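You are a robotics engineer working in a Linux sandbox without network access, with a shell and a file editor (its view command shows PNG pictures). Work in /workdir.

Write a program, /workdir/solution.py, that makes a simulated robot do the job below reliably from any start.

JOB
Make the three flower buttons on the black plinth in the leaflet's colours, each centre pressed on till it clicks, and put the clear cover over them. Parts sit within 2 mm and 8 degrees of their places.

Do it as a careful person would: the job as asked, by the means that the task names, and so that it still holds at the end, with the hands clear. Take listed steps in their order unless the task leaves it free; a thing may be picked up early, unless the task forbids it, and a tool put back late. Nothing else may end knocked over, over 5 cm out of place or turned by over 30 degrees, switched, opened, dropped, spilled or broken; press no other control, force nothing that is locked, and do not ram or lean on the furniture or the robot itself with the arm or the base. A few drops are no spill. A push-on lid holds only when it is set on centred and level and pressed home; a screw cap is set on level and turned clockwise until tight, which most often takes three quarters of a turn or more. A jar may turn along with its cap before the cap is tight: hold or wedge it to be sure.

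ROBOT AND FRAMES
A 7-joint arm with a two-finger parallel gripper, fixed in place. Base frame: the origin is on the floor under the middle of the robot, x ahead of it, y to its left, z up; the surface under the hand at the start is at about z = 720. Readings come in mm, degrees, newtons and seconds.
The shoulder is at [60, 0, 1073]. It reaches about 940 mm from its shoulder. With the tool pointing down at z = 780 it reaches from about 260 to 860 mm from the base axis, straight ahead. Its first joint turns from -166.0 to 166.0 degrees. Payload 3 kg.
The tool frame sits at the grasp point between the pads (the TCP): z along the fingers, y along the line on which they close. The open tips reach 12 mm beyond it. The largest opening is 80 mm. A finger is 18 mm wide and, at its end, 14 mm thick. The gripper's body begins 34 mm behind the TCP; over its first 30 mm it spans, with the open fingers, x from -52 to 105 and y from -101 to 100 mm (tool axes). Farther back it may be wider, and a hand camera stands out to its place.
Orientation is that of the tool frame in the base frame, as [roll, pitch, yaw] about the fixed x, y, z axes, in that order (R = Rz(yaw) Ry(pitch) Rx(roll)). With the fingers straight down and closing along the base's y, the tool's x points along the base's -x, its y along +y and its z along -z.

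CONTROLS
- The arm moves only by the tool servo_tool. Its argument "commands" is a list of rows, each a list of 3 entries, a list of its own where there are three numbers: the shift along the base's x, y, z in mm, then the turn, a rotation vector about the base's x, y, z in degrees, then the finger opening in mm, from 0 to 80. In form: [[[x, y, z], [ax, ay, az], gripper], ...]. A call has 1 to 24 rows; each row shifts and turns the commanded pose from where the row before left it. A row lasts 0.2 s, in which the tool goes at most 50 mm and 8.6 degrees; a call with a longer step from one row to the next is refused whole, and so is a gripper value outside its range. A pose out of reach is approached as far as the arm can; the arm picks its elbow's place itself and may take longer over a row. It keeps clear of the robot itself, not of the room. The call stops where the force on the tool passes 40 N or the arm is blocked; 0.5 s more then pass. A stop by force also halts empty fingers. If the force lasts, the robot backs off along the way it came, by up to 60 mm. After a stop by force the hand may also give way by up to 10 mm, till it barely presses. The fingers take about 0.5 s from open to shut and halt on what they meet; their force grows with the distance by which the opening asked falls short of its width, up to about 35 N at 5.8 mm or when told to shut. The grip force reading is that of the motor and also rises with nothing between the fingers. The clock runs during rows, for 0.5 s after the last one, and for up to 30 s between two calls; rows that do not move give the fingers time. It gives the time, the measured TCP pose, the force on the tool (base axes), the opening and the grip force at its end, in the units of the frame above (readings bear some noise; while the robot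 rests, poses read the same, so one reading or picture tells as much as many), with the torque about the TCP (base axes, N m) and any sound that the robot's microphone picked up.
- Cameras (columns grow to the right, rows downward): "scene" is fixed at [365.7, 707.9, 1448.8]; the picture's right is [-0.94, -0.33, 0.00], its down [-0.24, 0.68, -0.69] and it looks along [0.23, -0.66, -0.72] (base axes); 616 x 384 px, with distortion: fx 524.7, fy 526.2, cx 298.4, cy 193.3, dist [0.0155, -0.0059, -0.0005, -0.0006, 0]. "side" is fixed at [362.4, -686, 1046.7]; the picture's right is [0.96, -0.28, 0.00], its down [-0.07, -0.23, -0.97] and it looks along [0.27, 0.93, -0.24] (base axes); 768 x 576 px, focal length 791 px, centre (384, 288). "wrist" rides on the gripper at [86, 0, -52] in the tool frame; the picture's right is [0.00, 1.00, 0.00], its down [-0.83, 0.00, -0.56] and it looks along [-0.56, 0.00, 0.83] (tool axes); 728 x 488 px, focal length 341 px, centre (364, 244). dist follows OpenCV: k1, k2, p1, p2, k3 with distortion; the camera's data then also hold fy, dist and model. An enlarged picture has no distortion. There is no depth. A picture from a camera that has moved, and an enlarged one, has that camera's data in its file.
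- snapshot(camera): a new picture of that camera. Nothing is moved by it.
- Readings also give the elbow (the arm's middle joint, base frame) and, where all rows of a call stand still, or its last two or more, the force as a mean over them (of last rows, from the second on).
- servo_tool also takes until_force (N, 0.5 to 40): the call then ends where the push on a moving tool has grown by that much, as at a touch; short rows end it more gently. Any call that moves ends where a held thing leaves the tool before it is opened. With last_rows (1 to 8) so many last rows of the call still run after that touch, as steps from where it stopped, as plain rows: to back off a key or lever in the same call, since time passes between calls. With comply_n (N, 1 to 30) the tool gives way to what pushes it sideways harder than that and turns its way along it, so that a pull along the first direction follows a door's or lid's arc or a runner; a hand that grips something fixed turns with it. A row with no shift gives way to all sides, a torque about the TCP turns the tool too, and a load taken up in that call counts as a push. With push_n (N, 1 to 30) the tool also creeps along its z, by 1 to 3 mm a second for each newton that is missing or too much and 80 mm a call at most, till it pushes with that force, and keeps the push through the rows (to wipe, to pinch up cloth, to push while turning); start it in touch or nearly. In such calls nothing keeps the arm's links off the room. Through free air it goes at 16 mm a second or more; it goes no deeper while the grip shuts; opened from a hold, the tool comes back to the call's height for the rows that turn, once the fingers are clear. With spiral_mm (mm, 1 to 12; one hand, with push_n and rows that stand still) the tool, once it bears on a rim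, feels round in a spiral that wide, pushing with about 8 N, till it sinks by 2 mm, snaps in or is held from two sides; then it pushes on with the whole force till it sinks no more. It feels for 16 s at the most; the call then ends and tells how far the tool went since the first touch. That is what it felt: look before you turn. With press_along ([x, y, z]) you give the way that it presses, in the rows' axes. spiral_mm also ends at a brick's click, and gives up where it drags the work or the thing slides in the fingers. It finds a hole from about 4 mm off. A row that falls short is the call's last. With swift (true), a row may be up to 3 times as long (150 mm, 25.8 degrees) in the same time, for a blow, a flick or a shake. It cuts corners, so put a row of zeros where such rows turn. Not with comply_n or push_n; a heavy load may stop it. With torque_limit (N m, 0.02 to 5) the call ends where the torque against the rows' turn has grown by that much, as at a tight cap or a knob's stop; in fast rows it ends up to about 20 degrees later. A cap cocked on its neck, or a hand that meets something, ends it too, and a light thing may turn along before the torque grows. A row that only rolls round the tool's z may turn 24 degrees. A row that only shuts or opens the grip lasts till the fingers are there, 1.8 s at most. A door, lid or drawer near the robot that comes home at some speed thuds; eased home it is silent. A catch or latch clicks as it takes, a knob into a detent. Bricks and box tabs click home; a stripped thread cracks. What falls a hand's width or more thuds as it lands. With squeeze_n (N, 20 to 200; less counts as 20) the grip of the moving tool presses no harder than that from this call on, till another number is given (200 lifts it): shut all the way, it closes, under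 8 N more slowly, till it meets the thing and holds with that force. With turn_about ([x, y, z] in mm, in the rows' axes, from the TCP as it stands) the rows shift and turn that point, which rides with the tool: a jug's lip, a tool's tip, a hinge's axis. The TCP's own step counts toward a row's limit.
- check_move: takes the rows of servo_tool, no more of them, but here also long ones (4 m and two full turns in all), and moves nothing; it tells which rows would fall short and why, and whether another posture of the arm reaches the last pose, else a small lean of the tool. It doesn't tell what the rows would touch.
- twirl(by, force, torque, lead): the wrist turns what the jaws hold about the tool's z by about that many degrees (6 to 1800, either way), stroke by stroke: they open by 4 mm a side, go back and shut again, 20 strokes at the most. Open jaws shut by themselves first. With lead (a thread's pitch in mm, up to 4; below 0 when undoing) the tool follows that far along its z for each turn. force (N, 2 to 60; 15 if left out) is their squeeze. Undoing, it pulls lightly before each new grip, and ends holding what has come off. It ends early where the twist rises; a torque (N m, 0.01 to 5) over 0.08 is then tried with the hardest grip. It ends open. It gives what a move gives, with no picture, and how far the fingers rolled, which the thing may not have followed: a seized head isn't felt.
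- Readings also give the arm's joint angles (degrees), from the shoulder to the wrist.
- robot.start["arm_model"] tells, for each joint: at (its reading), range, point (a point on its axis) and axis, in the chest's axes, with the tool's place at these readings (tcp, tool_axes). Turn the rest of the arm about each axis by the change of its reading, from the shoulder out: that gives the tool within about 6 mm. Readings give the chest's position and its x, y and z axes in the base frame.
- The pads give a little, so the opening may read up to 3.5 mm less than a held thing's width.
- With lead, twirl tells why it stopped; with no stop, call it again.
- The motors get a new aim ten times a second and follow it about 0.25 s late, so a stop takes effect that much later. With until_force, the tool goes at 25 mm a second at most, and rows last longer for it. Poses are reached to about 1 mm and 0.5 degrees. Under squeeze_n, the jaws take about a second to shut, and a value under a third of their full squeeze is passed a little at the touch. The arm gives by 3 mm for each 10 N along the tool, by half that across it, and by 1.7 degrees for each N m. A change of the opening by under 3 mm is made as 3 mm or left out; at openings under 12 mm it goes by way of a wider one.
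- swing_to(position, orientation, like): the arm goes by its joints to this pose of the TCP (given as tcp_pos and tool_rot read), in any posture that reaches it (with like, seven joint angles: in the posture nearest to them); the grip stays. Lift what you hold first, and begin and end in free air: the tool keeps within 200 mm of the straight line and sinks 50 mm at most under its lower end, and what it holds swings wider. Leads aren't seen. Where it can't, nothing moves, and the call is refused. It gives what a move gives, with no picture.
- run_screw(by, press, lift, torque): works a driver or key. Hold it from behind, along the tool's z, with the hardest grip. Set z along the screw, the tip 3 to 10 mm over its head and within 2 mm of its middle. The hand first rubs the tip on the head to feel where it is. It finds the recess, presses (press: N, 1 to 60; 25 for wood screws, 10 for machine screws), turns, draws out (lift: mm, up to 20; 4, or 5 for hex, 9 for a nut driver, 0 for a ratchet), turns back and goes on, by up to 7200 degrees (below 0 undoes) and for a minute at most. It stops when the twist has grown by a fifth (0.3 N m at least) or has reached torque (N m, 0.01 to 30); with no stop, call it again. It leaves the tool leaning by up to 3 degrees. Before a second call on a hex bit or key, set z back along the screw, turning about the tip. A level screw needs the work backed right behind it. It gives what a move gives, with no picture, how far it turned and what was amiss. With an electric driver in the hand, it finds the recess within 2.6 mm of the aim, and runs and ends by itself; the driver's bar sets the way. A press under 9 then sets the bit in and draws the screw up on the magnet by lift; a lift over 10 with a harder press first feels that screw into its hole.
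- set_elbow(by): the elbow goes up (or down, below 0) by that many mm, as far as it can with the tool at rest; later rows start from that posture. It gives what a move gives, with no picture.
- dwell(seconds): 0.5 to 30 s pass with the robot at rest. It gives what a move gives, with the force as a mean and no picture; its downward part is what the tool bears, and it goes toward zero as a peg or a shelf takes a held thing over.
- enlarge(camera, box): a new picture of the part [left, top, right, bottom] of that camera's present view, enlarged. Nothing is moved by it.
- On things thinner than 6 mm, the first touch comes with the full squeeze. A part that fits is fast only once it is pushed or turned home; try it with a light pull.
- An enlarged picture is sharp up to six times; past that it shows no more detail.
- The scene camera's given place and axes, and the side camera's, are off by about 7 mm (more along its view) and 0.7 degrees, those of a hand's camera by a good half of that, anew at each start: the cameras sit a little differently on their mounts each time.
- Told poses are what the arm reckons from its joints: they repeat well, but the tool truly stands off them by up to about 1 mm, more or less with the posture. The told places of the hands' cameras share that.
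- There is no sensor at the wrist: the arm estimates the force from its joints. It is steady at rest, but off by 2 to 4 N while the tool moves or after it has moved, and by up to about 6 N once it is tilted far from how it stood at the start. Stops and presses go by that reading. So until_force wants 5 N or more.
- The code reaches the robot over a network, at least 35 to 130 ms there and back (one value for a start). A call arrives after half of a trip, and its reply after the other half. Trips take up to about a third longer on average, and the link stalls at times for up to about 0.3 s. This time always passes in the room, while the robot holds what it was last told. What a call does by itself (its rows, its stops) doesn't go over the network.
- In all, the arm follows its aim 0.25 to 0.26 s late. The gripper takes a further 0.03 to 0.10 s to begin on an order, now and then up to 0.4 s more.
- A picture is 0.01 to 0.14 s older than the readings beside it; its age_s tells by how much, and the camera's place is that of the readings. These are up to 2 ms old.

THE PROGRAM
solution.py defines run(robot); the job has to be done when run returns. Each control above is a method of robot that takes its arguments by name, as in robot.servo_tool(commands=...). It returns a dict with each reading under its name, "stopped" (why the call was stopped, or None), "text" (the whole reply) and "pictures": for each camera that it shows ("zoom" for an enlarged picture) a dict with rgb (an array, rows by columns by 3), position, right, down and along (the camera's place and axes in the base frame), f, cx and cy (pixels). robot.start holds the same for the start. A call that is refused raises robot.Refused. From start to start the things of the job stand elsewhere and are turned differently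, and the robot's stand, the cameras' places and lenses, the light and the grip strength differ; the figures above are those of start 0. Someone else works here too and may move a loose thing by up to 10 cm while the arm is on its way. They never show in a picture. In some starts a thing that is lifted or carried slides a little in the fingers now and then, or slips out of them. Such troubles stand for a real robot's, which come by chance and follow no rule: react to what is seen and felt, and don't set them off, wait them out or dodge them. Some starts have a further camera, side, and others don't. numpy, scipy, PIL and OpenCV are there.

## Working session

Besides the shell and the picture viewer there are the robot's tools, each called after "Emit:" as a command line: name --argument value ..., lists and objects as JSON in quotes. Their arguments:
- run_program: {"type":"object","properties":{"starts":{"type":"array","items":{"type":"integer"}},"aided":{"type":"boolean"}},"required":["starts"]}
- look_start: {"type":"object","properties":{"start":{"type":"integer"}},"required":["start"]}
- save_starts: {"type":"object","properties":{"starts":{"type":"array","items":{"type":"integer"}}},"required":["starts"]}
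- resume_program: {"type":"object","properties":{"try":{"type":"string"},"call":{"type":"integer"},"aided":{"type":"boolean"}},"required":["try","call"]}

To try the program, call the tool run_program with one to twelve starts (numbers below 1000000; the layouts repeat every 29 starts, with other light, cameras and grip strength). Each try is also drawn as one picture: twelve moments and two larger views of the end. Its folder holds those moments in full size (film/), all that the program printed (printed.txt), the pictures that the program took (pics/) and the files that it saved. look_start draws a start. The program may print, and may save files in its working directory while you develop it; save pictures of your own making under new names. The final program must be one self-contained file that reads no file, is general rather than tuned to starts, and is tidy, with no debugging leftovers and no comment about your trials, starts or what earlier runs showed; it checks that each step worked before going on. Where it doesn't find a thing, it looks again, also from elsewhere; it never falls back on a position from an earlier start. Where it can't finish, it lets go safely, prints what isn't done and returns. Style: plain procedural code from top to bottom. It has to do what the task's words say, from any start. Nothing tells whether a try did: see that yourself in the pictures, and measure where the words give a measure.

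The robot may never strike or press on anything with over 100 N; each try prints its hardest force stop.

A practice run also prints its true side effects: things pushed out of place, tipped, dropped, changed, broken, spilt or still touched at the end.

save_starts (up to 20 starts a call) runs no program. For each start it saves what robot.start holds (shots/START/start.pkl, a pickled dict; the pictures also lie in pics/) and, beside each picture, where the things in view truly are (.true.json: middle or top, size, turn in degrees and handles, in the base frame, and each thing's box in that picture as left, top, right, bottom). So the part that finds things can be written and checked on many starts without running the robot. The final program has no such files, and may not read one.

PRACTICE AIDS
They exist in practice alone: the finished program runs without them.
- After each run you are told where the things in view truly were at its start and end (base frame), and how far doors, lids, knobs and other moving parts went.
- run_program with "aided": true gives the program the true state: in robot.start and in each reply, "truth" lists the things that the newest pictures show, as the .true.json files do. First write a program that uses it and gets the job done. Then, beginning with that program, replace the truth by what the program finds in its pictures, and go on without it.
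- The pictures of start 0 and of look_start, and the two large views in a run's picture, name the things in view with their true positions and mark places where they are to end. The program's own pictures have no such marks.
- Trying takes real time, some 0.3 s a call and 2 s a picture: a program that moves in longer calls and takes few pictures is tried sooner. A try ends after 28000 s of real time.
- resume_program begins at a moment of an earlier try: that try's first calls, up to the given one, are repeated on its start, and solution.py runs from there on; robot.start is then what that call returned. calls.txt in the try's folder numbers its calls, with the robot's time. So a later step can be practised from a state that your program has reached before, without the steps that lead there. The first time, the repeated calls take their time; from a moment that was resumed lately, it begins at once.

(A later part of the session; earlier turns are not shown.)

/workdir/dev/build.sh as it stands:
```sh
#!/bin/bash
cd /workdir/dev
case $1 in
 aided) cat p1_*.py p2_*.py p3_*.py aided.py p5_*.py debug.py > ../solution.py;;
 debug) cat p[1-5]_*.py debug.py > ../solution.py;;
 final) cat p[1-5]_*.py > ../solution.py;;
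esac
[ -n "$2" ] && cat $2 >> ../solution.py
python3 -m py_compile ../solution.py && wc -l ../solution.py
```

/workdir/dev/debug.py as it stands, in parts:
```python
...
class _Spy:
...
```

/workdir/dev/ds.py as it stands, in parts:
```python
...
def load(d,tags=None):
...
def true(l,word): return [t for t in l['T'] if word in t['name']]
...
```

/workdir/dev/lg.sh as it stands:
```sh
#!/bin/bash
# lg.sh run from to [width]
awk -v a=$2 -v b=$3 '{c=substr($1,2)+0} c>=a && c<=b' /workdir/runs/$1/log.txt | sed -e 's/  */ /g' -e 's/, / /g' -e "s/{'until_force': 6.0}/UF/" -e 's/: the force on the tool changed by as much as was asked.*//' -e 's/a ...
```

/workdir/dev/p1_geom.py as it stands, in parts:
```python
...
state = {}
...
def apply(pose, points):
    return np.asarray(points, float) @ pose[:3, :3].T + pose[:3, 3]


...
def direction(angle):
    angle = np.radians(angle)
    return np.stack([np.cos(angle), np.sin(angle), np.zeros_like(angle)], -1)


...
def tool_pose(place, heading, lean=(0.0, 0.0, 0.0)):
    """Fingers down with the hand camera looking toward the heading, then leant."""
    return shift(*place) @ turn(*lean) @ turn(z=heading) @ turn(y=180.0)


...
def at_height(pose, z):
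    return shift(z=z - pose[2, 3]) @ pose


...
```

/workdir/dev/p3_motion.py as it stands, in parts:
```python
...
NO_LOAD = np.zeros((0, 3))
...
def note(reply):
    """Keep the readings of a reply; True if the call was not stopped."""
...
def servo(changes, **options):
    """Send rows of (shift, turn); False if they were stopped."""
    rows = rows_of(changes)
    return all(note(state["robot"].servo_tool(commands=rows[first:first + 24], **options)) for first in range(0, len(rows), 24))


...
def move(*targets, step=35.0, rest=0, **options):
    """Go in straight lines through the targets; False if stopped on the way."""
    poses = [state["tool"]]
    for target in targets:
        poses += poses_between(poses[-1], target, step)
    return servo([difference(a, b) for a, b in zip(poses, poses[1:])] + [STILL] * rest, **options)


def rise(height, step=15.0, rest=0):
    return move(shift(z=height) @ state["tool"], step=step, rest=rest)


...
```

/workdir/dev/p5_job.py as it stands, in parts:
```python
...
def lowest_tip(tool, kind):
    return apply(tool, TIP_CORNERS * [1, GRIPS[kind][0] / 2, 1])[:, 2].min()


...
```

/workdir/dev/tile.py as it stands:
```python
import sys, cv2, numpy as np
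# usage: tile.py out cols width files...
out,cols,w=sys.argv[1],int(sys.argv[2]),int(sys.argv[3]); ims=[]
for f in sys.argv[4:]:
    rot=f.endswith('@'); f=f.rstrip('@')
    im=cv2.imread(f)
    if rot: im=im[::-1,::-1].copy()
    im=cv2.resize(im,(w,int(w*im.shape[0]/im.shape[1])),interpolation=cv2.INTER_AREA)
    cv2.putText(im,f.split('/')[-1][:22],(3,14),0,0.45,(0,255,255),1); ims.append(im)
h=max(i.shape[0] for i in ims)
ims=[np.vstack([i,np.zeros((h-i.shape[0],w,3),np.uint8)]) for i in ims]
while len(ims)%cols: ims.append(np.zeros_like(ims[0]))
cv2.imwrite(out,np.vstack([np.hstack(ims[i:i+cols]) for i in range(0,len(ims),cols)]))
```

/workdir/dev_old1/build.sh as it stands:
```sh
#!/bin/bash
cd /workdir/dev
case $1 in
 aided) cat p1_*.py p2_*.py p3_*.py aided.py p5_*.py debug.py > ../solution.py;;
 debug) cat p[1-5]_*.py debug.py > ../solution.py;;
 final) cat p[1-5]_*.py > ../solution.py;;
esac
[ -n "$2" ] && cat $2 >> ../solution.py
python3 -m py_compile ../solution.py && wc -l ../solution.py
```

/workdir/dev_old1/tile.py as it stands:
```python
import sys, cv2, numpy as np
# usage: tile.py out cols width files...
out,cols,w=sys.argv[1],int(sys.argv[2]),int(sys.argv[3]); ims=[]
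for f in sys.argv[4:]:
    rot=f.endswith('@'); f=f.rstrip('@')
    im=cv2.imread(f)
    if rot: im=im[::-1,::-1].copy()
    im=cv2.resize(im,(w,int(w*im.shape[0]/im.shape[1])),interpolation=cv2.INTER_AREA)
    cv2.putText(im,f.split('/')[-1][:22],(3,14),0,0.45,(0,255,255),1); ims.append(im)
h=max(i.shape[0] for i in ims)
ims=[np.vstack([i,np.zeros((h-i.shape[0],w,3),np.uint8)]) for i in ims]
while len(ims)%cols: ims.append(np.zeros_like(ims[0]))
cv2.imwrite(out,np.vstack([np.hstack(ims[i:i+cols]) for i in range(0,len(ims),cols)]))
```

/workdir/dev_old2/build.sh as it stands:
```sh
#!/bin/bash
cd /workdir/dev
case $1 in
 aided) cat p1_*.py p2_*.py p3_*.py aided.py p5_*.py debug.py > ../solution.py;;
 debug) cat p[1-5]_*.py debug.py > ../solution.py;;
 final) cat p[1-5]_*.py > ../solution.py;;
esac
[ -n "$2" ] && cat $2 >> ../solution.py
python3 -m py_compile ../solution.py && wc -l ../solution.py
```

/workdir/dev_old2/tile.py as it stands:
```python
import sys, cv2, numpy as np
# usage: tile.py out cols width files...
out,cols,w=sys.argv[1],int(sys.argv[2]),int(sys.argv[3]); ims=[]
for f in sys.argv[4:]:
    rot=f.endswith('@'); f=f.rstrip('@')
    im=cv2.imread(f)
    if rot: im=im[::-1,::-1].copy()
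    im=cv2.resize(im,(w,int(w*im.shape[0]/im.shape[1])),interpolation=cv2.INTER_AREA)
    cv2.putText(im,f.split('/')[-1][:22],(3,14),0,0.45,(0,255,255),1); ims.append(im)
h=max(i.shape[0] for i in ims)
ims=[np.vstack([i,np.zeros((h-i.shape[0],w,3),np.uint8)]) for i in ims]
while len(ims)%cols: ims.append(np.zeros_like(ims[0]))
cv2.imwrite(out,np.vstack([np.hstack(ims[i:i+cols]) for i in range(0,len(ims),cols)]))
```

```bash
cd /workdir/dev; ./lg.sh 026_start36 140 185 220
```

```text
[140 195s] s2 g0 [557.6 227.4 772.9] [-179.9 -0.2 -168.4] F [-0.8 -2.7 -0.7] o 38.5
[141 196s] s2 g0 [558.1 225.3 773.1] [-179.8 -0.2 -169.0] F [-0.7 -1.1 -1.5] o 38.5
[142 197s] s2 g0 [557.7 226.4 772.1] [-179.8 -0.2 -168.5] F [-0.4 -1.2 -1.8] o 38.5
[143 199s] s7 UF g0 [558.4 226.1 760.1] [-179.8 -0.2 -168.4] F [0.0 -2.0 -1.8] o 38.5
[143 199s] INSERT large True off [ 0.51 -0.3 1.25] F [ 0. -2. -1.8]
[144 200s] s3 g47 [558.3 226.0 760.1] [-179.8 0.3 -168.4] F [0.2 -2.0 -1.6] o 46.6
[145 202s] s6 g47 [557.4 226.5 791.6] [-179.8 0.3 -168.4] F [-0.2 -3.8 -4.3] o 46.6
[146 202s] sits_right large 0.95 [559.63 225.53 750.73] yaw 29.2 tilt 1.1 | tool [-1.58 -1.21 40.95] yaw 162.3 tilt 0.7 pic 146
[146 202s] PLACE large pink 1 True in plinth [ 1.36 -1.04 4.16] yaw -0.0 tilt 1.0
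[147 206s] s12 g80 [634.5 524.4 827.8] [-179.6 -0.3 -140.6] F [-1.7 -1.1 -2.1] o 80.0
[148 206s] inspect large 1.00 [596.63 491.58 741.93] yaw 0.6 tilt 0.1 | tool [49.8 -0.55 86.32] yaw -141.2 tilt 0.4 pic 148
[148 206s] plan large [596.63 491.58 741.93] yaw 0.6 tilt 0.1 [54.62 0. ] gap 41.0 reach 69.1 clutter 0.0
[149 208s] s6 g50 [595.5 492.4 782.6] [179.8 0.3 -125.4] F [-0.9 -0.5 -1.7] o 50.0
[150 208s] pick large 0.99 [597.19 491.98 742.21] yaw 0.6 tilt 0.1 | tool [-0.28 -1.09 40.54] yaw -126.0 tilt 0.4 pic 150
[151 209s] s2 g50 [596.3 492.5 782.4] [-179.8 0.0 -125.4] F [-1.4 -0.1 -1.3] o 50.0
[152 211s] s7 UF g50 [596.4 492.7 751.3] [179.9 -0.4 -125.4] F [-0.9 -1.7 -1.7] o 50.0
[153 212s] s3 g0 [596.4 492.7 751.4] [179.9 -0.4 -125.4] F [-0.9 -1.7 -1.6] o 38.5
[154 214s] s3 g0 [596.7 492.7 763.4] [179.9 -0.4 -125.4] F [-1.5 -0.3 -1.6] o 38.5
[154 214s] PICK large green [ 0.06 -1.08 9.18] yaw -126.0 tilt 0.4
[155 215s] s2 g0 [596.7 492.7 793.3] [179.9 -0.4 -125.4] F [0.0 -1.3 -1.1] o 38.5
[156 217s] s10 g0 [605.5 253.5 790.7] [-179.7 -0.1 -168.5] F [0.0 -1.1 0.7] o 38.5
[157 217s] see_seat plinth 0.67 [559.69 225.5 746.65] yaw 29.1 tilt 0.6 | tool [ 50.49 -18.29 44.33] yaw 162.4 tilt 0.3 pic 157
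[158 217s] see_seat post 0.97 [608.66 252.33 748.44] yaw 29.1 tilt 0.6 | tool [-2.84 -1.74 42.41] yaw 162.4 tilt 0.3 pic 158
[159 217s] see_held large 0.99 [-1.1 -1.15 9.1 ] yaw -126.1 tilt 1.2 | tool [-1.1 -1.15 9.1 ] yaw -126.1 tilt 1.2 pic 159
[160 219s] s2 g0 [608.0 253.8 773.0] [179.8 -0.6 -169.0] F [-0.7 -1.3 -0.7] o 38.5
[161 220s] s2 g0 [607.4 253.3 773.1] [179.8 -0.6 -169.0] F [-0.8 -1.3 -0.1] o 38.5
[162 222s] s7 UF g0 [607.9 250.9 767.5] [179.5 -1.1 -169.2] F [-0.2 -4.0 -1.4] o 20.2 !! stopped in row 5
[162 222s] INSERT large False off [ 0.35 -2.31 8.43] F [-0.2 -4. -1.4]
[163 224s] s6 g0 [606.7 253.1 788.7] [179.4 -1.0 -169.2] F [-0.9 -3.5 -2.7] o 20.2
[164 225s] s3 g47 [606.8 253.1 788.7] [179.4 -1.0 -169.2] F [-0.9 -3.6 -2.5] o 47.0
[165 226s] s3 g47 [606.6 253.2 821.4] [179.3 -1.0 -169.2] F [-0.4 -1.0 -1.9] o 47.0
[166 230s] s14 g80 [494.2 -79.1 960.2] [-179.6 0.0 -169.0] F [-0.4 0.5 -2.4] o 80.0
[168 232s] s9 g80 [416.6 103.3 959.6] [179.6 0.2 -176.1] F [-2.1 0.6 -2.8] o 80.0
[170 235s] s11 g80 [341.7 364.9 959.7] [-179.9 -0.1 -153.2] F [0.5 -2.6 0.2] o 80.0
[172 238s] s10 g80 [503.0 501.2 930.1] [-179.9 0.1 -150.3] F [-0.8 1.0 -3.7] o 80.0
[174 241s] s10 g80 [635.8 337.7 930.0] [-179.9 -0.2 -141.9] F [-0.3 1.4 -0.9] o 80.0
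[176 244s] s10 g80 [706.8 135.8 930.6] [179.7 0.0 -178.9] F [0.4 -0.4 -1.4] o 80.0
[178 246s] s10 g80 [704.9 -87.1 929.8] [-179.7 0.3 -172.2] F [-0.9 0.8 -3.0] o 80.0
[179 246s] survey plinth 0.29 [557.95 225.72 746.57] yaw 29.2 tilt 0.6 | tool [103.73 331.12 180.74] yaw 158.6 tilt 0.4 pic 179
[179 246s] SURVEY plinth [559.68 232.74 746.5 ] yaw 34.3 tilt 0.1 False [('lg' 577 -85) ('sw' 723 385) ('sy' 578 424) ('sr' 650 405) ('c' 805 -22) ('c' 787 44) ('c' 682 12) ('c' 737 182)]
[179 246s] PLACE large green 2 False in plinth [176.99 193.1 -4.5 ] yaw -33.7 tilt 0.1
[180 264s] s19 g80 [570.5 216.9 846.5] [179.9 -0.2 -55.9] F [1.4 -1.4 -0.3] o 80.0
[182 270s] s24 g80 [559.0 255.9 846.5] [180.0 -0.4 132.7] F [1.2 -2.0 -1.6] o 80.0
[183 271s] s2 g80 [559.1 255.7 846.5] [180.0 -0.4 132.8] F [1.2 -2.1 -1.4] o 80.0
[184 271s] label 0.20
[184 271s] check_plinth plinth 0.66 [558.04 229.52 747.03] yaw 31.6 tilt 0.3 | tool [-18.03 3.81 99.48] yaw -87.4 tilt 0.4 pic 181
[184 271s] check_plinth plinth 0.64 [558.04 229.52 747.03] yaw 31.6 tilt 0.3 | tool [-19.92 -18.86 99.58] yaw 101.2 tilt 0.2 pic 184
[185 275s] s14 g80 [625.7 -93.1 826.4] [-180.0 0.1 171.4] F [-1.5 -0.4 -0.6] o 80.0
```

```bash
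cd /workdir/dev; python3 - <<'E'
import pickle
for r in ('026_start36','026_start37','026_start30'):
    E=pickle.load(open('/workdir/runs/%s/log.pkl'%r,'rb'))['end']
    print(r)
    for t in {(t['name'],*t['centre']):t for t in E}.values(): print('  ',t['name'],t['centre'],t.get('yaw'),t.get('tilt'))
E
./lg.sh 026_start37 255 330 200 | grep -v 'g80 ' | head -70
```

```text
026_start36
   sample plinth [558.0, 229.0, 733.0] 32.0 0
   button back [511.0, 200.0, 751.0] 106.0 0
   large orange petal ring [510.0, 199.0, 751.0] -112.0 0
   small white petal ring [723.0, 384.0, 742.0] -74.0 0
   button back [604.0, 258.0, 751.0] -174.0 0
   large pink petal ring [557.0, 228.0, 751.0] -112.0 0
   small yellow petal ring [579.0, 423.0, 742.0] -57.0 0
   button back [558.0, 229.0, 751.0] 77.0 0
   large green petal ring [604.0, 257.0, 751.0] -114.0 0
   small red petal ring [651.0, 404.0, 742.0] -40.0 0
   clear cover [736.0, 181.0, 737.0] -89.0 0
   button centre [682.0, 11.0, 725.0] 135.0 0
   button centre [801.0, -23.0, 725.0] 96.0 0
   button centre [785.0, 45.0, 725.0] -7.0 0
   green sieve [580.0, -107.0, 734.0] -81.0 0
   orange sieve [580.0, -227.0, 734.0] -96.0 0
026_start37
   sample plinth [723.0, 123.0, 733.0] 89.0 0
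   button back [723.0, 123.0, 751.0] -74.0 0
   large orange petal ring [724.0, 67.0, 751.0] -56.0 0
   small white petal ring [723.0, 68.0, 754.0] -18.0 0
   button back [724.0, 178.0, 751.0] 171.0 0
   large pink petal ring [725.0, 123.0, 751.0] 17.0 0
   small yellow petal ring [724.0, 123.0, 754.0] -18.0 0
   button back [723.0, 68.0, 751.0] -35.0 0
   large green petal ring [725.0, 177.0, 751.0] -54.0 0
   small red petal ring [725.0, 177.0, 754.0] -18.0 0
   clear cover [842.0, 137.0, 737.0] -108.0 0
   button centre [852.0, 9.0, 725.0] 12.0 0
   button centre [806.0, 46.0, 725.0] 102.0 180
   button centre [536.0, -109.0, 725.0] 136.0 0
   parts rail [765.0, -45.0, 729.0] 0.0 0
   green sieve [680.0, -207.0, 734.0] -81.0 0
026_start30
   sample plinth [588.0, 102.0, 733.0] 118.0 0
   button back [589.0, 102.0, 751.0] -86.0 0
   large orange petal ring [615.0, 52.0, 751.0] -97.0 0
   small white petal ring [689.0, 351.0, 742.0] -30.0 0
   button back [615.0, 53.0, 751.0] -41.0 0
   large pink petal ring [587.0, 102.0, 751.0] -170.0 0
   small yellow petal ring [557.0, 279.0, 742.0] -13.0 0
   button back [562.0, 150.0, 751.0] 116.0 0
   large green petal ring [78.0, 728.0, 18.0] 134.0 90
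   small red petal ring [623.0, 315.0, 742.0] 4.0 0
   clear cover [745.0, 187.0, 737.0] -81.0 0
   button centre [771.0, -133.0, 725.0] 82.0 0
   button centre [507.0, -43.0, 725.0] -105.0 0
   button centre [466.0, 47.0, 725.0] -14.0 0
   green sieve [580.0, -207.0, 734.0] -81.0 0
   parts rail [665.0, -45.0, 729.0] 0.0 0
[255 299s] s5 UF g0 [724.4 179.0 765.6] [-179.9 0.1 -144.9] F [-1.4 0.8 1.1] o 27.2
[255 299s] INSERT small True off [-0.04 -0.28 1.58] F [-1.4 0.8 1.1]
[256 300s] s3 g35 [724.4 179.0 765.7] [-179.9 0.1 -144.4] F [-1.6 0.4 0.7] o 35.1
[257 302s] s6 g35 [725.1 179.1 797.6] [-179.9 0.1 -144.4] F [0.3 0.4 -1.1] o 35.1
[258 302s] sits_right small 0.99 [724.86 178.21 754.58] yaw 126.1 tilt 0.7 | tool [ 0.91 -0.39 43.04] yaw 89.6 tilt 0.6 pic 258
[258 302s] PLACE small red 2 True in plinth [55.24 -1.58 7.01] yaw 36.5 tilt 0.3
[260 305s] inspect centre 0.44 [919.4 -40.46 720.11] yaw -4.2 tilt 0.1 | tool [-72.06 -0.91 84.9 ] yaw -178.4 tilt 0.4 pic 260
[260 305s] plan centre [919.4 -40.46 720.11] yaw -4.2 tilt 0.1 [172.5 30. ] gap 9.5 reach 12.2 clutter 0.0
[261 311s] s24 g22 [915.0 -39.3 792.4] [179.9 -29.8 -7.4] F [-2.2 0.6 -0.3] o 22.3
[262 312s] s3 g22 [915.0 -39.5 765.1] [180.0 -29.9 -7.5] F [-1.9 -0.3 1.1] o 22.3
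[263 312s] pick centre 0.71 [917.93 -40.58 720.15] yaw -7.3 tilt 0.1 | tool [-20.57 1.17 40.26] yaw -0.3 tilt 29.7 pic 263
[264 313s] s2 g22 [914.6 -39.7 766.6] [180.0 -29.9 -7.5] F [-0.7 0.5 2.0] o 22.3
[265 314s] s2 g22 [913.7 -40.0 765.9] [180.0 -29.9 -7.5] F [0.9 -0.4 0.6] o 22.3
[266 316s] s7 UF g22 [913.6 -39.6 735.5] [180.0 -29.9 -7.5] F [-0.9 0.2 2.1] o 22.3 !! stops so far: 1 the hardest at 40 N !! stopped in row 7: the force on the tool passed its limit at 40 N (the read
[267 318s] s3 g0 [913.5 -39.7 735.5] [180.0 -29.9 -7.5] F [-1.6 -0.3 1.2] o 13.9 !! stops so far: 1 the hardest at 40 N
[268 319s] s3 g0 [913.2 -39.8 747.2] [180.0 -29.8 -7.5] F [-0.9 0.2 -0.6] o 13.9 !! stops so far: 1 the hardest at 40 N
[268 319s] PICK centre None [-3.74 0.3 15.55] yaw -0.2 tilt 29.8
[269 320s] s3 g0 [913.3 -39.9 797.9] [180.0 -29.8 -7.6] F [-1.0 -0.2 0.0] o 13.9 !! stops so far: 1 the hardest at 40 N
[270 323s] s24 g0 [805.4 21.9 797.8] [176.9 -5.4 -101.6] F [0.8 0.5 -0.8] o 0.0 !! stops so far: 1 the hardest at 40 N !! stopped in row 14: the held thing left the tool; the commanded pose is now the
[271 324s] s3 g22 [805.5 22.1 798.0] [176.9 -5.4 -101.5] F [0.2 0.2 -1.0] o 22.0 !! stops so far: 1 the hardest at 40 N
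[272 326s] s3 g22 [805.6 22.8 829.2] [176.9 -5.4 -101.5] F [-1.4 1.5 -2.7] o 22.0 !! stops so far: 1 the hardest at 40 N
[286 345s] survey plinth 0.65 [722.9 122.98 747.59] yaw 89.5 tilt 0.6 | tool [-37.65 302.82 182.12] yaw 90.7 tilt 0.7 pic 286
[286 345s] SURVEY plinth [722.9 122.98 747.59] yaw 89.5 tilt 0.6 True [('c' 802 47) ('c' 852 10) ('c' 535 -109) ('c' 839 138)]
[286 345s] PLACE centre None 0 False in plinth [-161.93 -196.08 -29.58] yaw -96.8 tilt 0.5
[288 360s] inspect centre 0.67 [807.61 46.64 720.02] yaw -0.2 tilt 0.0 | tool [38.59 -0.96 84.86] yaw -176.7 tilt 0.1 pic 288
[288 360s] plan centre [807.61 46.64 720.02] yaw -0.2 tilt 0.0 [75. -5.] gap -1.2 reach 49.8 clutter 2.4
[289 365s] s13 g22 [807.2 45.9 766.0] [179.9 5.1 -105.0] F [1.0 -1.5 0.2] o 21.7 !! stops so far: 1 the hardest at 40 N
[290 365s] pick centre 0.57 [808.13 49.59 720.03] yaw 0.1 tilt 0.0 | tool [-0.03 0.48 46.28] yaw -105.0 tilt 5.1 pic 290
[291 366s] s2 g22 [808.5 48.7 766.1] [-180.0 5.1 -105.0] F [0.1 0.2 1.6] o 21.7 !! stops so far: 1 the hardest at 40 N
[292 367s] s2 g22 [807.9 48.8 766.2] [-179.8 4.6 -105.0] F [-0.8 1.4 2.4] o 21.6 !! stops so far: 1 the hardest at 40 N
[293 368s] s7 UF g22 [808.4 48.6 766.2] [-179.9 4.6 -105.0] F [-1.4 -0.3 2.3] o 21.6 !! stops so far: 1 the hardest at 40 N !! stopped in row 2
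[294 369s] s3 g22 [806.9 49.0 797.5] [-179.9 4.6 -105.0] F [0.0 0.4 -1.1] o 21.7 !! stops so far: 1 the hardest at 40 N
[294 369s] PICK centre None None
[296 372s] inspect centre 0.55 [809.86 46.5 720.05] yaw 0.1 tilt 0.0 | tool [36.99 -3.18 85.98] yaw -176.3 tilt 0.3 pic 296
[296 372s] plan centre [809.86 46.5 720.05] yaw 0.1 tilt 0.0 [75. -5.] gap -1.7 reach 47.7 clutter 1.7
[297 378s] s13 g22 [809.9 46.1 766.0] [180.0 4.8 -105.1] F [-1.1 -0.2 2.0] o 22.4 !! stops so far: 1 the hardest at 40 N
[298 378s] pick centre 0.56 [808. 49.62 719.96] yaw -0.1 tilt 0.0 | tool [ 0.92 3.3 46.12] yaw -105.0 tilt 4.9 pic 298
[299 379s] s2 g22 [808.3 48.4 766.1] [180.0 4.8 -105.1] F [-1.3 -0.8 2.1] o 22.4 !! stops so far: 1 the hardest at 40 N
[300 380s] s2 g22 [808.1 48.9 766.1] [-180.0 5.4 -105.1] F [-2.0 1.6 0.9] o 22.4 !! stops so far: 1 the hardest at 40 N
[301 381s] s7 UF g22 [808.0 48.3 766.1] [179.9 5.3 -105.1] F [-2.3 -0.4 0.2] o 22.3 !! stops so far: 1 the hardest at 40 N !! stopped in row 2
[302 382s] s3 g22 [807.5 49.3 798.0] [179.9 5.3 -105.1] F [0.0 1.1 -1.3] o 22.4 !! stops so far: 1 the hardest at 40 N
[302 382s] PICK centre None None
[304 385s] inspect centre 0.62 [807.39 46.52 719.99] yaw -0.4 tilt 0.0 | tool [38.92 -3.58 84.66] yaw -175.9 tilt 0.1 pic 304
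[304 385s] plan centre [807.39 46.52 719.99] yaw -0.4 tilt 0.0 [52.5 0. ] gap -7.4 reach 45.0 clutter 0.6
[305 390s] s10 g22 [806.0 45.2 766.8] [180.0 -0.2 -127.4] F [0.7 0.6 -0.1] o 21.7 !! stops so far: 2 the hardest at 40 N !! stopped in row 10: the force on the tool passed its limit at 40 N (the readi
[305 390s] PICK centre None None
[306 390s] s2 g22 [805.5 45.9 793.1] [180.0 -0.2 -127.4] F [1.4 1.3 -0.4] o 21.8 !! stops so far: 2 the hardest at 40 N
[308 393s] inspect centre 0.64 [807.54 46.69 720.02] yaw -0.1 tilt 0.0 | tool [37.55 0.27 85.69] yaw -176.6 tilt 0.2 pic 308
[308 393s] plan centre [807.54 46.69 720.02] yaw -0.1 tilt 0.0 [75. -5.] gap -1.2 reach 49.9 clutter 2.4
[309 398s] s13 g22 [807.6 46.0 766.1] [180.0 5.2 -105.0] F [-0.9 1.0 0.5] o 22.3 !! stops so far: 2 the hardest at 40 N
[310 398s] pick centre 0.32 [807.39 48.04 720.18] yaw -0.1 tilt 0.0 | tool [ 2.25 0.91 46.02] yaw -104.9 tilt 5.2 pic 310
[311 399s] s2 g22 [807.6 48.1 765.9] [180.0 5.2 -105.0] F [-1.2 0.7 2.1] o 22.3 !! stops so far: 2 the hardest at 40 N
[312 400s] s2 g22 [807.0 47.0 766.2] [179.9 4.8 -105.0] F [-0.9 -0.1 1.3] o 22.3 !! stops so far: 2 the hardest at 40 N
[313 401s] s7 UF g22 [807.0 46.8 766.2] [179.9 4.8 -105.0] F [-1.4 -0.3 2.3] o 22.3 !! stops so far: 2 the hardest at 40 N !! stopped in row 2
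[314 402s] s3 g22 [806.5 47.4 798.5] [179.9 4.8 -105.0] F [0.2 1.6 -1.4] o 22.3 !! stops so far: 2 the hardest at 40 N
[314 402s] PICK centre None None
[316 406s] inspect centre 0.60 [807.57 46.61 720.21] yaw -0.1 tilt 0.0 | tool [38.74 -1.25 84.62] yaw -176.4 tilt 0.2 pic 316
[316 406s] plan centre [807.57 46.61 720.21] yaw -0.1 tilt 0.0 [52.5 0. ] gap -7.6 reach 44.8 clutter 0.6
[317 410s] s10 g22 [807.5 45.9 766.5] [179.9 0.1 -127.6] F [-0.1 -0.5 2.5] o 21.8 !! stops so far: 2 the hardest at 40 N
[318 410s] pick centre 0.52 [809.17 48.41 720.27] yaw -0.8 tilt 0.0 | tool [-2.84 0.6 46.56] yaw -126.9 tilt 0.1 pic 318
[319 411s] s2 g22 [809.1 49.4 766.6] [179.9 0.1 -127.6] F [-1.3 1.0 2.9] o 21.8 !! stops so far: 2 the hardest at 40 N
[320 412s] s2 g22 [809.5 48.9 766.5] [179.9 0.2 -127.6] F [-2.5 2.8 5.4] o 22.3 !! stops so far: 2 the hardest at 40 N
[321 413s] s2 g22 [809.4 47.8 766.7] [-179.9 -0.1 -127.0] F [-3.1 2.2 5.9] o 22.3 !! stops so far: 2 the hardest at 40 N
[322 414s] s2 g22 [809.5 47.7 766.6] [180.0 0.0 -127.5] F [-3.4 0.8 8.8] o 22.3 !! stops so far: 2 the hardest at 40 N
[323 415s] s2 g22 [809.4 47.8 766.6] [-179.9 0.1 -127.5] F [-2.2 -0.5 8.6] o 21.8 !! stops so far: 2 the hardest at 40 N
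[324 416s] s2 g22 [809.5 48.0 766.6] [-179.9 0.0 -127.5] F [-3.0 -1.9 10.6] o 21.8 !! stops so far: 2 the hardest at 40 N
[325 417s] s2 g22 [809.4 48.2 766.5] [179.6 -0.1 -127.5] F [-2.6 -1.6 11.4] o 22.1 !! stops so far: 2 the hardest at 40 N
[326 418s] s7 UF g22 [809.0 49.3 766.7] [179.6 0.0 -127.5] F [-1.6 -0.3 2.4] o 21.8 !! stops so far: 2 the hardest at 40 N !! stopped in row 2
[327 419s] s3 g22 [808.0 49.4 798.1] [179.9 -0.4 -127.5] F [-1.4 0.8 -1.5] o 21.8 !! stops so far: 2 the hardest at 40 N
[327 419s] PICK centre None None
```

```bash
cd /workdir/dev; ./lg.sh 026_start30 200 216 260; ls ../runs/026_start36 | head -5; ls ../runs/026_start36/pics | sed -n 60,75p
```

```text
[200 295s] s2 g50 [522.4 342.3 782.7] [180.0 0.4 -153.8] F [-1.5 0.9 -0.2] o 49.6
[201 297s] s7 UF g50 [522.6 341.6 750.3] [-179.8 -0.3 -153.9] F [1.0 1.8 0.9] o 49.6
[202 298s] s3 g0 [522.4 341.7 750.1] [-179.8 -0.3 -153.9] F [1.0 1.8 1.0] o 38.7
[203 299s] s3 g0 [522.5 341.5 761.7] [-179.8 -0.3 -153.9] F [1.2 0.4 -0.3] o 38.7
[203 299s] PICK large green [-0.24 -0.48 8.33] yaw 162.0 tilt 0.3
[204 300s] s2 g0 [522.1 341.8 794.5] [-179.8 -0.3 -153.9] F [1.1 1.7 0.0] o 38.7
[205 304s] s13 g0 [561.8 152.3 788.7] [179.3 -0.3 138.3] F [0.0 1.4 -0.9] o 38.7
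[206 304s] see_seat plinth 0.44 [589.74 101.24 746.63] yaw 119.7 tilt 0.7 | tool [-55.15 -19.85 41.39] yaw 18.6 tilt 0.2 pic 206
[207 305s] s1 g0 [561.5 152.2 793.8] [179.4 -0.3 138.3] F [0.1 1.6 -0.8] o 38.7
[208 308s] s13 g0 [481.0 -135.9 960.5] [-179.9 0.0 -176.0] F [-0.3 0.8 0.3] o 38.7
[210 310s] s9 g0 [426.5 54.2 960.0] [-179.9 -0.1 177.3] F [-0.6 0.9 -0.9] o 38.7
[212 313s] s11 g0 [381.9 323.0 959.4] [179.6 0.1 -159.8] F [1.3 -0.4 -0.1] o 0.0 !! heard: thud !! stopped in row 11: the held thing left the tool; the commanded pose is now the measured one
[214 316s] s10 g0 [558.0 439.2 930.0] [179.9 -0.1 -156.8] F [-0.2 0.3 0.9] o 0.0 !! heard: thud thud
[216 318s] s10 g0 [671.3 260.4 929.8] [-179.8 0.3 -148.8] F [-0.3 1.5 0.8] o 0.0
calls.txt
film
film.png
fit_0018_0_check_plinth_plinth.jpg
fit_0018_1_check_plinth_plinth.jpg
107_zoom.png
114_zoom.json
114_zoom.png
115_zoom.json
115_zoom.png
116_zoom.json
116_zoom.png
123_zoom.json
123_zoom.png
125_zoom.json
125_zoom.png
127_zoom.json
127_zoom.png
135_zoom.json
135_zoom.png
136_zoom.json
```

```bash
cd /workdir; python3 - <<'E'
import json,glob,collections,numpy as np
D=collections.defaultdict(list)
for s in range(29):
    seen={}
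    for f in glob.glob('shots/%d/pics/*.true.json'%s):
        j=json.load(open(f)); j=j if isinstance(j,list) else j.get('things',j)
        for t in j:
            if not isinstance(t,dict): continue
            c=t.get('centre') or t.get('top'); 
            seen[(t['name'],*c)]=t
    for k,t in seen.items():
        if 'petal' in k[0] or 'button' in k[0]: continue
        D[k[0]].append((s,tuple(t.get('size',())),k[3]))
for n,v in sorted(D.items()): print(n,len(v),v[0][1:],[x[0] for x in v][:8])
E
```

```text
clear cover 29 ((175.0, 57.0, 34.0), 737.0) [0, 1, 2, 3, 4, 5, 6, 7]
green sieve 11 ((90.0, 90.0, 28.0), 734.0) [0, 1, 3, 4, 7, 14, 20, 21]
orange sieve 3 ((90.0, 90.0, 28.0), 734.0) [1, 24, 26]
parts rail 12 ((170.0, 36.0, 18.0), 729.0) [0, 3, 4, 7, 13, 14, 19, 20]
peg board 12 ((125.0, 205.0, 26.0), 733.0) [2, 5, 11, 12, 15, 16, 17, 19]
sample plinth 29 ((200.0, 80.0, 27.0), 733.0) [0, 1, 2, 3, 4, 5, 6, 7]
```

```bash
cd /workdir/dev; ls ../runs/026_start37/pics | sed -n '/^2[89]/p' | grep png | head; python3 tile.py m.png 3 520 ../runs/026_start37/fit_0263* ../runs/026_start37/fit_0288* ../runs/026_start37/fit_0290* ../runs/026_start37/fit_0318* ../runs/026_start36/fit_0157* ../runs/026_start30/fit_0206*
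```

```text
291_zoom.png
294_zoom.png
297_zoom.png
```

View /workdir/dev/m.png

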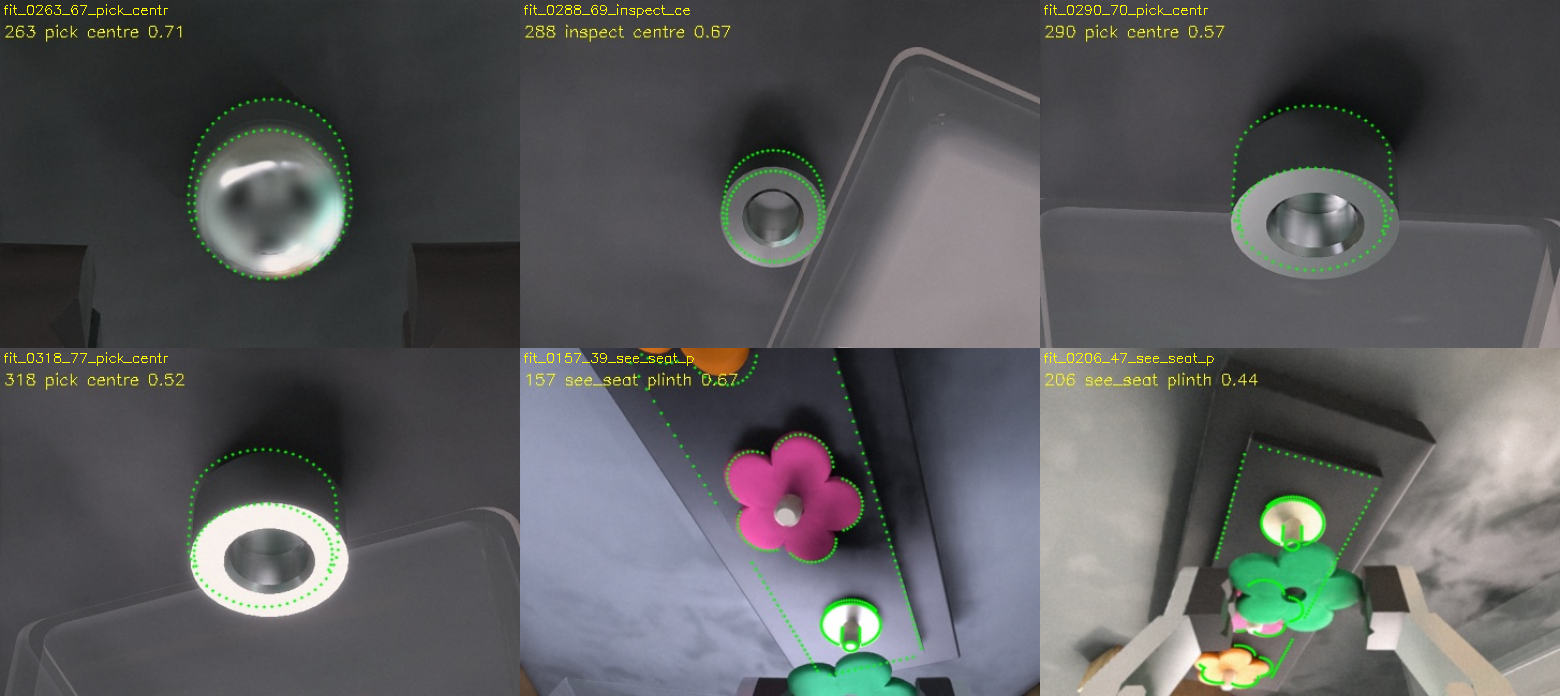

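```bash
cd /workdir/dev; for r in ../runs/026_* ../runs/025*; do grep -B2 'INSERT.*False' $r/log.txt | sed -e 's/  */ /g' -e 's/, / /g' -e "s/{'until_force': 6.0}/UF/" -e 's/: the force on the tool changed.*//' -e 's/!! stops so far.*at 40 N//' -e 's/servo /s/' | grep -v '^--' | cut -c1-130; done | head -48; ./lg.sh 026_start30 44 56 330 | grep -i 'spiral'
```

```text
[40 78s] s2 g0 [616.6 56.0 771.0] [179.5 -0.2 179.9] F [-0.3 1.1 -1.0] o 6.2
[41 80s] s6 UF g0 [615.9 55.9 763.6] [179.6 -0.2 179.9] F [-0.3 0.9 -0.2] o 6.2 !! stopped in row 6
[41 80s] INSERT back False off [-0.71 0.05 2.85] F [-0.3 0.9 -0.2]
[85 140s] s2 g0 [586.7 101.6 772.1] [179.6 0.3 -171.4] F [-0.3 1.1 0.2] o 6.3
[86 141s] s6 UF g0 [586.6 102.3 767.9] [179.6 0.2 -171.4] F [-0.5 1.8 0.8] o 6.3 !! stopped in row 5
[86 141s] INSERT back False off [0.07 0.71 5.86] F [-0.5 1.8 0.8]
[126 192s] s2 g0 [587.3 102.1 770.5] [179.8 2.2 -173.2] F [0.5 0.7 1.3] o 5.9
[127 194s] s5 UF g0 [587.2 102.7 766.0] [179.4 2.0 -173.2] F [-0.2 1.0 1.7] o 5.9 !! stopped in row 5
[127 194s] INSERT back False off [0.14 0.98 4.38] F [-0.2 1. 1.7]
[86 145s] s2 g0 [815.8 119.9 772.9] [179.5 1.7 -176.1] F [0.9 -0.2 0.2] o 5.7
[87 146s] s6 UF g0 [816.1 119.8 767.4] [179.1 1.5 -175.6] F [-1.0 -1.1 1.1] o 5.7 !! stopped in row 6
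[87 146s] INSERT back False off [0.51 0.12 4.53] F [-1. -1.1 1.1]
[174 248s] s2 g0 [671.3 163.7 774.4] [178.1 -0.2 -144.5] F [0.1 1.2 0.7] o 27.0
[175 249s] s5 UF g0 [671.4 163.8 772.8] [178.2 -0.1 -144.5] F [-0.6 -1.8 0.5] o 27.0 !! stopped in row 4
[175 249s] INSERT small False off [ 0.07 -0.09 8.53] F [-0.6 -1.8 0.5]
[273 352s] s2 g0 [672.0 111.4 777.7] [-179.7 -0.1 -174.1] F [-1.3 0.1 0.6] o 13.5 
[274 354s] s4 UF g0 [672.4 111.8 776.0] [179.8 -0.2 -174.1] F [0.6 0.9 1.9] o 13.5  !! stopped in row 4
[274 354s] INSERT centre False off [0.5 0.56 5.98] F [0.6 0.9 1.9]
[72 113s] s2 g0 [696.0 -45.6 775.2] [-179.9 0.6 178.0] F [0.9 -0.7 0.2] o 5.9
[73 114s] s6 UF g0 [695.9 -45.8 768.4] [-179.7 0.1 177.5] F [-0.2 -0.3 0.9] o 5.9 !! stopped in row 6
[73 114s] INSERT back False off [-0.11 -0.24 3.89] F [-0.2 -0.3 0.9]
[293 348s] s2 g0 [698.1 0.8 775.2] [179.8 0.0 -178.9] F [0.3 0.2 -0.4] o 14.0
[294 349s] s4 UF g0 [698.8 0.6 772.4] [179.9 0.1 -179.0] F [-1.1 -0.1 -1.0] o 14.0 !! stopped in row 4
[294 349s] INSERT centre False off [ 0.15 -0.01 4.53] F [-1.1 -0.1 -1. ]
[71 115s] s2 g0 [606.8 252.8 772.3] [-179.6 -0.7 -154.4] F [0.4 -2.7 -2.0] o 5.8
[72 116s] s6 UF g0 [606.7 252.6 767.4] [-179.6 -0.6 -154.4] F [-0.2 -1.6 -1.0] o 5.8 !! stopped in row 5
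[72 116s] INSERT back False off [-0.12 0.15 5.37] F [-0.2 -1.6 -1. ]
[161 220s] s2 g0 [607.4 253.3 773.1] [179.8 -0.6 -169.0] F [-0.8 -1.3 -0.1] o 38.5
[162 222s] s7 UF g0 [607.9 250.9 767.5] [179.5 -1.1 -169.2] F [-0.2 -4.0 -1.4] o 20.2 !! stopped in row 5
[162 222s] INSERT large False off [ 0.35 -2.31 8.43] F [-0.2 -4. -1.4]
[38 70s] s2 g0 [722.9 68.4 772.4] [-179.8 0.6 -172.2] F [-0.3 0.2 1.2] o 6.2
[39 71s] s6 UF g0 [722.9 68.2 767.8] [-179.8 0.6 -172.2] F [-0.8 1.2 1.6] o 6.2 !! stopped in row 5
[39 71s] INSERT back False off [0.04 0.15 5.43] F [-0.8 1.2 1.6]
[126 166s] s2 g0 [726.4 121.0 774.6] [179.7 9.5 -71.8] F [-0.2 0.5 0.1] o 38.5
[127 168s] s7 UF g0 [726.7 120.8 771.3] [179.2 9.7 -71.9] F [-2.1 1.7 1.4] o 38.5 !! stopped in row 4
[127 168s] INSERT large False off [ 0.2 -0.02 10.89] F [-2.1 1.7 1.4]
[189 233s] s2 g0 [724.2 68.4 774.3] [-178.4 -0.9 -107.4] F [-0.3 0.4 0.7] o 27.2
[190 235s] s4 UF g0 [725.3 68.8 772.1] [-178.6 -0.7 -107.6] F [-0.3 0.5 0.5] o 27.2 !! stopped in row 4
[190 235s] INSERT small False off [0.9 0.27 8.66] F [-0.3 0.5 0.5]
[217 261s] s2 g0 [725.1 123.6 775.6] [179.6 -0.2 -108.4] F [-1.3 -0.8 -1.1] o 27.2
[218 263s] s5 UF g0 [725.3 123.9 771.1] [179.7 -0.7 -108.3] F [-2.6 0.1 1.3] o 27.2 !! stopped in row 5
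[218 263s] INSERT small False off [0.29 0.28 6.93] F [-2.6 0.1 1.3]
[53 102s] s3 {'push_n': 8.0 'spiral_mm': 3.0 'press_along': [0.0 0.0 -1.0]} g0 [613.0 55.2 762.5] [179.3 0.6 -179.9] F [-1.3 0.4 1.2] o 6.2 !! the tool went since the first touch: [-3.0 -0.6 -0.8] !! stopped in row 3: it sank and bears again or is held from two sides; the commanded pose is now the measured one
```

```bash
cd /workdir/dev; cat > st3.py <<'E'
# drift of the tool during guarded descents, against the pose before
import re,glob,numpy as np,sys
R=[]
for d in sum([glob.glob('/workdir/runs/%s*'%p) for p in sys.argv[1:]],[]):
    prev=None
    for l in open(d+'/log.txt'):
        m=re.search(r'servo (\d+) (\{.*?\})? ?g(\d+) \[(.*?)\] \[(.*?)\] F \[(.*?)\]',l)
        if not m: continue
        p=np.array(eval(m[4])); r=np.array(eval(m[5])); F=np.array(eval(m[6]))
        if m[2] and 'until_force' in m[2] and prev is not None and 'stopped' not in l:
            R.append((int(m[3])==0,*(p-prev[0]),*((r-prev[1]+180)%360-180),np.degrees(np.arctan2(p[1],p[0]))))
        prev=(p,r)
R=np.array(R); np.set_printoptions(precision=2,suppress=True)
for held in (0,1):
    A=R[R[:,0]==held]; a=np.radians(A[:,7]); rad=A[:,1]*np.cos(a)+A[:,2]*np.sin(a); tan=-A[:,1]*np.sin(a)+A[:,2]*np.cos(a)
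    print(held,len(A),'dz',A[:,3].mean().round(1),'rad',rad.mean().round(2),rad.std().round(2),'tan',tan.mean().round(2),tan.std().round(2),'max',np.hypot(rad,tan).max().round(2),'rot',A[:,4:7].std(0))
E
python3 st3.py 025 026
```

```text
0 110 dz -31.9 rad 0.12 0.45 tan -0.0 0.51 max 1.55 rot [0.28 0.26 0.27]
1 76 dz -10.4 rad 0.15 0.44 tan 0.03 0.4 max 1.78 rot [0.3  0.32 0.3 ]
```

```bash
cd /workdir/dev; cat off.py ed.py; cat > t1.py <<'E'
def run(robot):
    spy=_Spy(robot)
    wrist = robot.start["pictures"]["wrist"]
    state.update({"robot": spy, "clicks": 0, "grip": 20.0, "load": NO_LOAD, "mount": np.eye(4), "leaflet": None})
    note(robot.start)
    for head,pitch in ((0,0),(0,-15),(0,15),(0,25),(0,-30),(0,-45),(0,-50),(0,0)):
        t=tool_pose((450,-60,760),head,pitch*direction(head+90.0))
        move(t); move(at_height(t,740),step=10)
        move(at_height(t,728),step=0.5,until_force=6.0)
        z=state["tool"][2,3]; 
        servo([np.array([0,0,-1.5,0,0,0])]); z2=state["tool"][2,3]
        print(pitch,'cam z %.0f'%apply(state["tool"],[86,0,-52])[2],'z %.2f %.2f'%(z,z2),'F',state["force"],'model %.2f'%(z-lowest_tip(state["tool"],"centre")),'box %.2f'%(12*np.cos(np.radians(pitch))+9*abs(np.sin(np.radians(pitch)))))
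        rise(30)
E
./build.sh debug t1.py
```

```text
# offline helpers: load the program's functions and saved pictures
import sys, json, glob, os, pickle, time, cv2, numpy as np
for _f in sorted(glob.glob('/workdir/dev/p[0-9]_*.py')): exec(compile(open(_f).read(),_f,'exec'))
np.set_printoptions(precision=2,suppress=True,linewidth=170)
NOM=np.eye(4); NOM[:3,:3]=Rotation.from_matrix(np.array([[0,1,0],[-.827,0,-.562],[-.562,0,.827]]).T).as_matrix(); NOM[:3,3]=[86.5,0,-52.5]
state.update(mount=np.eye(4),done=0,load=NO_LOAD)
def loadv(f,opening=80):
    d=json.load(open(f[:-4]+'.json')); d['rgb']=cv2.imread(f)[:,:,::-1].copy()
    state['tool']=told_pose(d)@inverse(NOM); state['opening']=opening
    v=hand_view(d); v['file']=f; return v
def draw(view,kind,pose,im=None,col=(0,255,0)):
    im=view['rgb'].copy() if im is None else im
    for u in visible_outline(view,kind,pose)[1]: cv2.circle(im,tuple(np.round(u*16).astype(int).tolist()),20,col,-1,cv2.LINE_AA,4)
    return im
def sheet(ims,out,cols=3,w=480,labels=None):
    t=[]
    for i,im in enumerate(ims):
        im=cv2.resize(im,(w,int(w*im.shape[0]/im.shape[1])),interpolation=cv2.INTER_AREA)
        if labels: cv2.putText(im,str(labels[i]),(3,14),0,0.45,(255,255,0),1)
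        t.append(im)
    h=max(i.shape[0] for i in t); t=[np.vstack([i,np.zeros((h-i.shape[0],w,3),np.uint8)]) for i in t]
    while len(t)%cols: t.append(np.zeros_like(t[0]))
    cv2.imwrite(out,np.vstack([np.hstack(t[i:i+cols]) for i in range(0,len(t),cols)])[:,:,::-1])
def show(p): return '%s yaw %.1f tilt %.1f'%(p[:3,3],bearing(p[:3,0]),tilt_of(p))
def sub(f,a,b,n=1):
    f='/workdir/dev/'+f; s=open(f).read(); assert a in s,(f,a); open(f,'w').write(s.replace(a,b,n))
def func(f,name,new):
    import re
    f='/workdir/dev/'+f; s=open(f).read(); m=re.search(r'^def %s\(.*?(?=^\S|\Z)'%name,s,re.S|re.M); assert m,name
    body=m.group(0); tail=body[len(body.rstrip('\n')):]
    open(f,'w').write(s[:m.start()]+new.strip('\n')+tail+s[m.end():] if new else s[:m.start()]+s[m.end():])
1457 ../solution.py
```

Emit:
run_program --starts '[0]' --aided true

```text
start 0: the program ran to its end; ended at 67 s after 41 calls; force stops 0; side effects: none; picture: runs/027_start0/film.png
truly, at the start (base frame, mm): sample plinth middle [544.0, 162.0, 733.0], turned 0.0 degrees; button back middle [706.0, 70.0, 730.0], turned -160.0 degrees; large orange petal ring middle [598.0, 338.0, 742.0], turned -87.0 degrees; small white petal ring middle [678.0, 273.0, 742.0], turned -56.0 degrees; button back middle [639.0, 46.0, 730.0], turned 107.0 degrees; large pink petal ring middle [674.0, 342.0, 742.0], turned -70.0 degrees; small yellow petal ring middle [528.0, 265.0, 742.0], turned -39.0 degrees; button back middle [745.0, -133.0, 730.0], turned -66.0 degrees; large green petal ring middle [524.0, 334.0, 742.0], turned -53.0 degrees; small red petal ring middle [603.0, 269.0, 742.0], turned -22.0 degrees; clear cover middle [774.0, 109.0, 737.0], turned -86.0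 degrees; button centre middle [782.0, -63.0, 725.0], turned -152.0 degrees; button centre middle [671.0, -112.0, 725.0], turned -86.0 degrees; button centre middle [825.0, -109.0, 725.0], turned -112.0 degrees; parts rail middle [665.0, -45.0, 729.0], turned 0.0 degrees; green sieve middle [580.0, -207.0, 734.0], turned -81.0 degrees
truly, at the end (base frame, mm): sample plinth middle [544.0, 162.0, 733.0], turned 0.0 degrees; button back middle [706.0, 70.0, 730.0], turned -160.0 degrees; large orange petal ring middle [598.0, 338.0, 742.0], turned -87.0 degrees; small white petal ring middle [678.0, 273.0, 742.0], turned -56.0 degrees; button back middle [639.0, 46.0, 730.0], turned 107.0 degrees; large pink petal ring middle [674.0, 342.0, 742.0], turned -70.0 degrees; small yellow petal ring middle [528.0, 265.0, 742.0], turned -39.0 degrees; button back middle [745.0, -133.0, 730.0], turned -66.0 degrees; large green petal ring middle [524.0, 334.0, 742.0], turned -53.0 degrees; small red petal ring middle [603.0, 269.0, 742.0], turned -22.0 degrees; clear cover middle [774.0, 109.0, 737.0], turned -86.0 degrees; button centre middle [782.0, -63.0, 725.0], turned -152.0 degrees; button centre middle [671.0, -112.0, 725.0], turned -86.0 degrees; button centre middle [825.0, -109.0, 725.0], turned -112.0 degrees; green sieve middle [580.0, -207.0, 734.0], turned -81.0 degrees; parts rail middle [665.0, -45.0, 729.0], turned 0.0 degrees
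0 cam z 784 z 732.20 732.10 F [-2.8 -0.8  4.5] model 12.10 box 12.00
-15 cam z 762 z 734.30 734.20 F [-1.6  0.2  2.8] model 13.03 box 13.92
15 cam z 807 z 734.00 734.00 F [-1.2  0.   3.4] model 12.90 box 13.92
25 cam z 818 z 734.90 734.90 F [-1.   0.2  4.3] model 12.99 box 14.68
-30 cam z 737 z 735.00 734.90 F [-0.4 -0.6  4.6] model 12.99 box 14.89
-45 cam z 729 z 750.20 750.00 F [-1.5  1.8  8.8] model 12.39 box 14.85
-50 cam z 729 z 758.00 757.60 F [-0.4 -1.7  2.9] model 12.30 box 14.61
0 cam z 784 z 732.10 732.10 F [-1.7 -0.1  3.6] model 12.01 box 12.00
```

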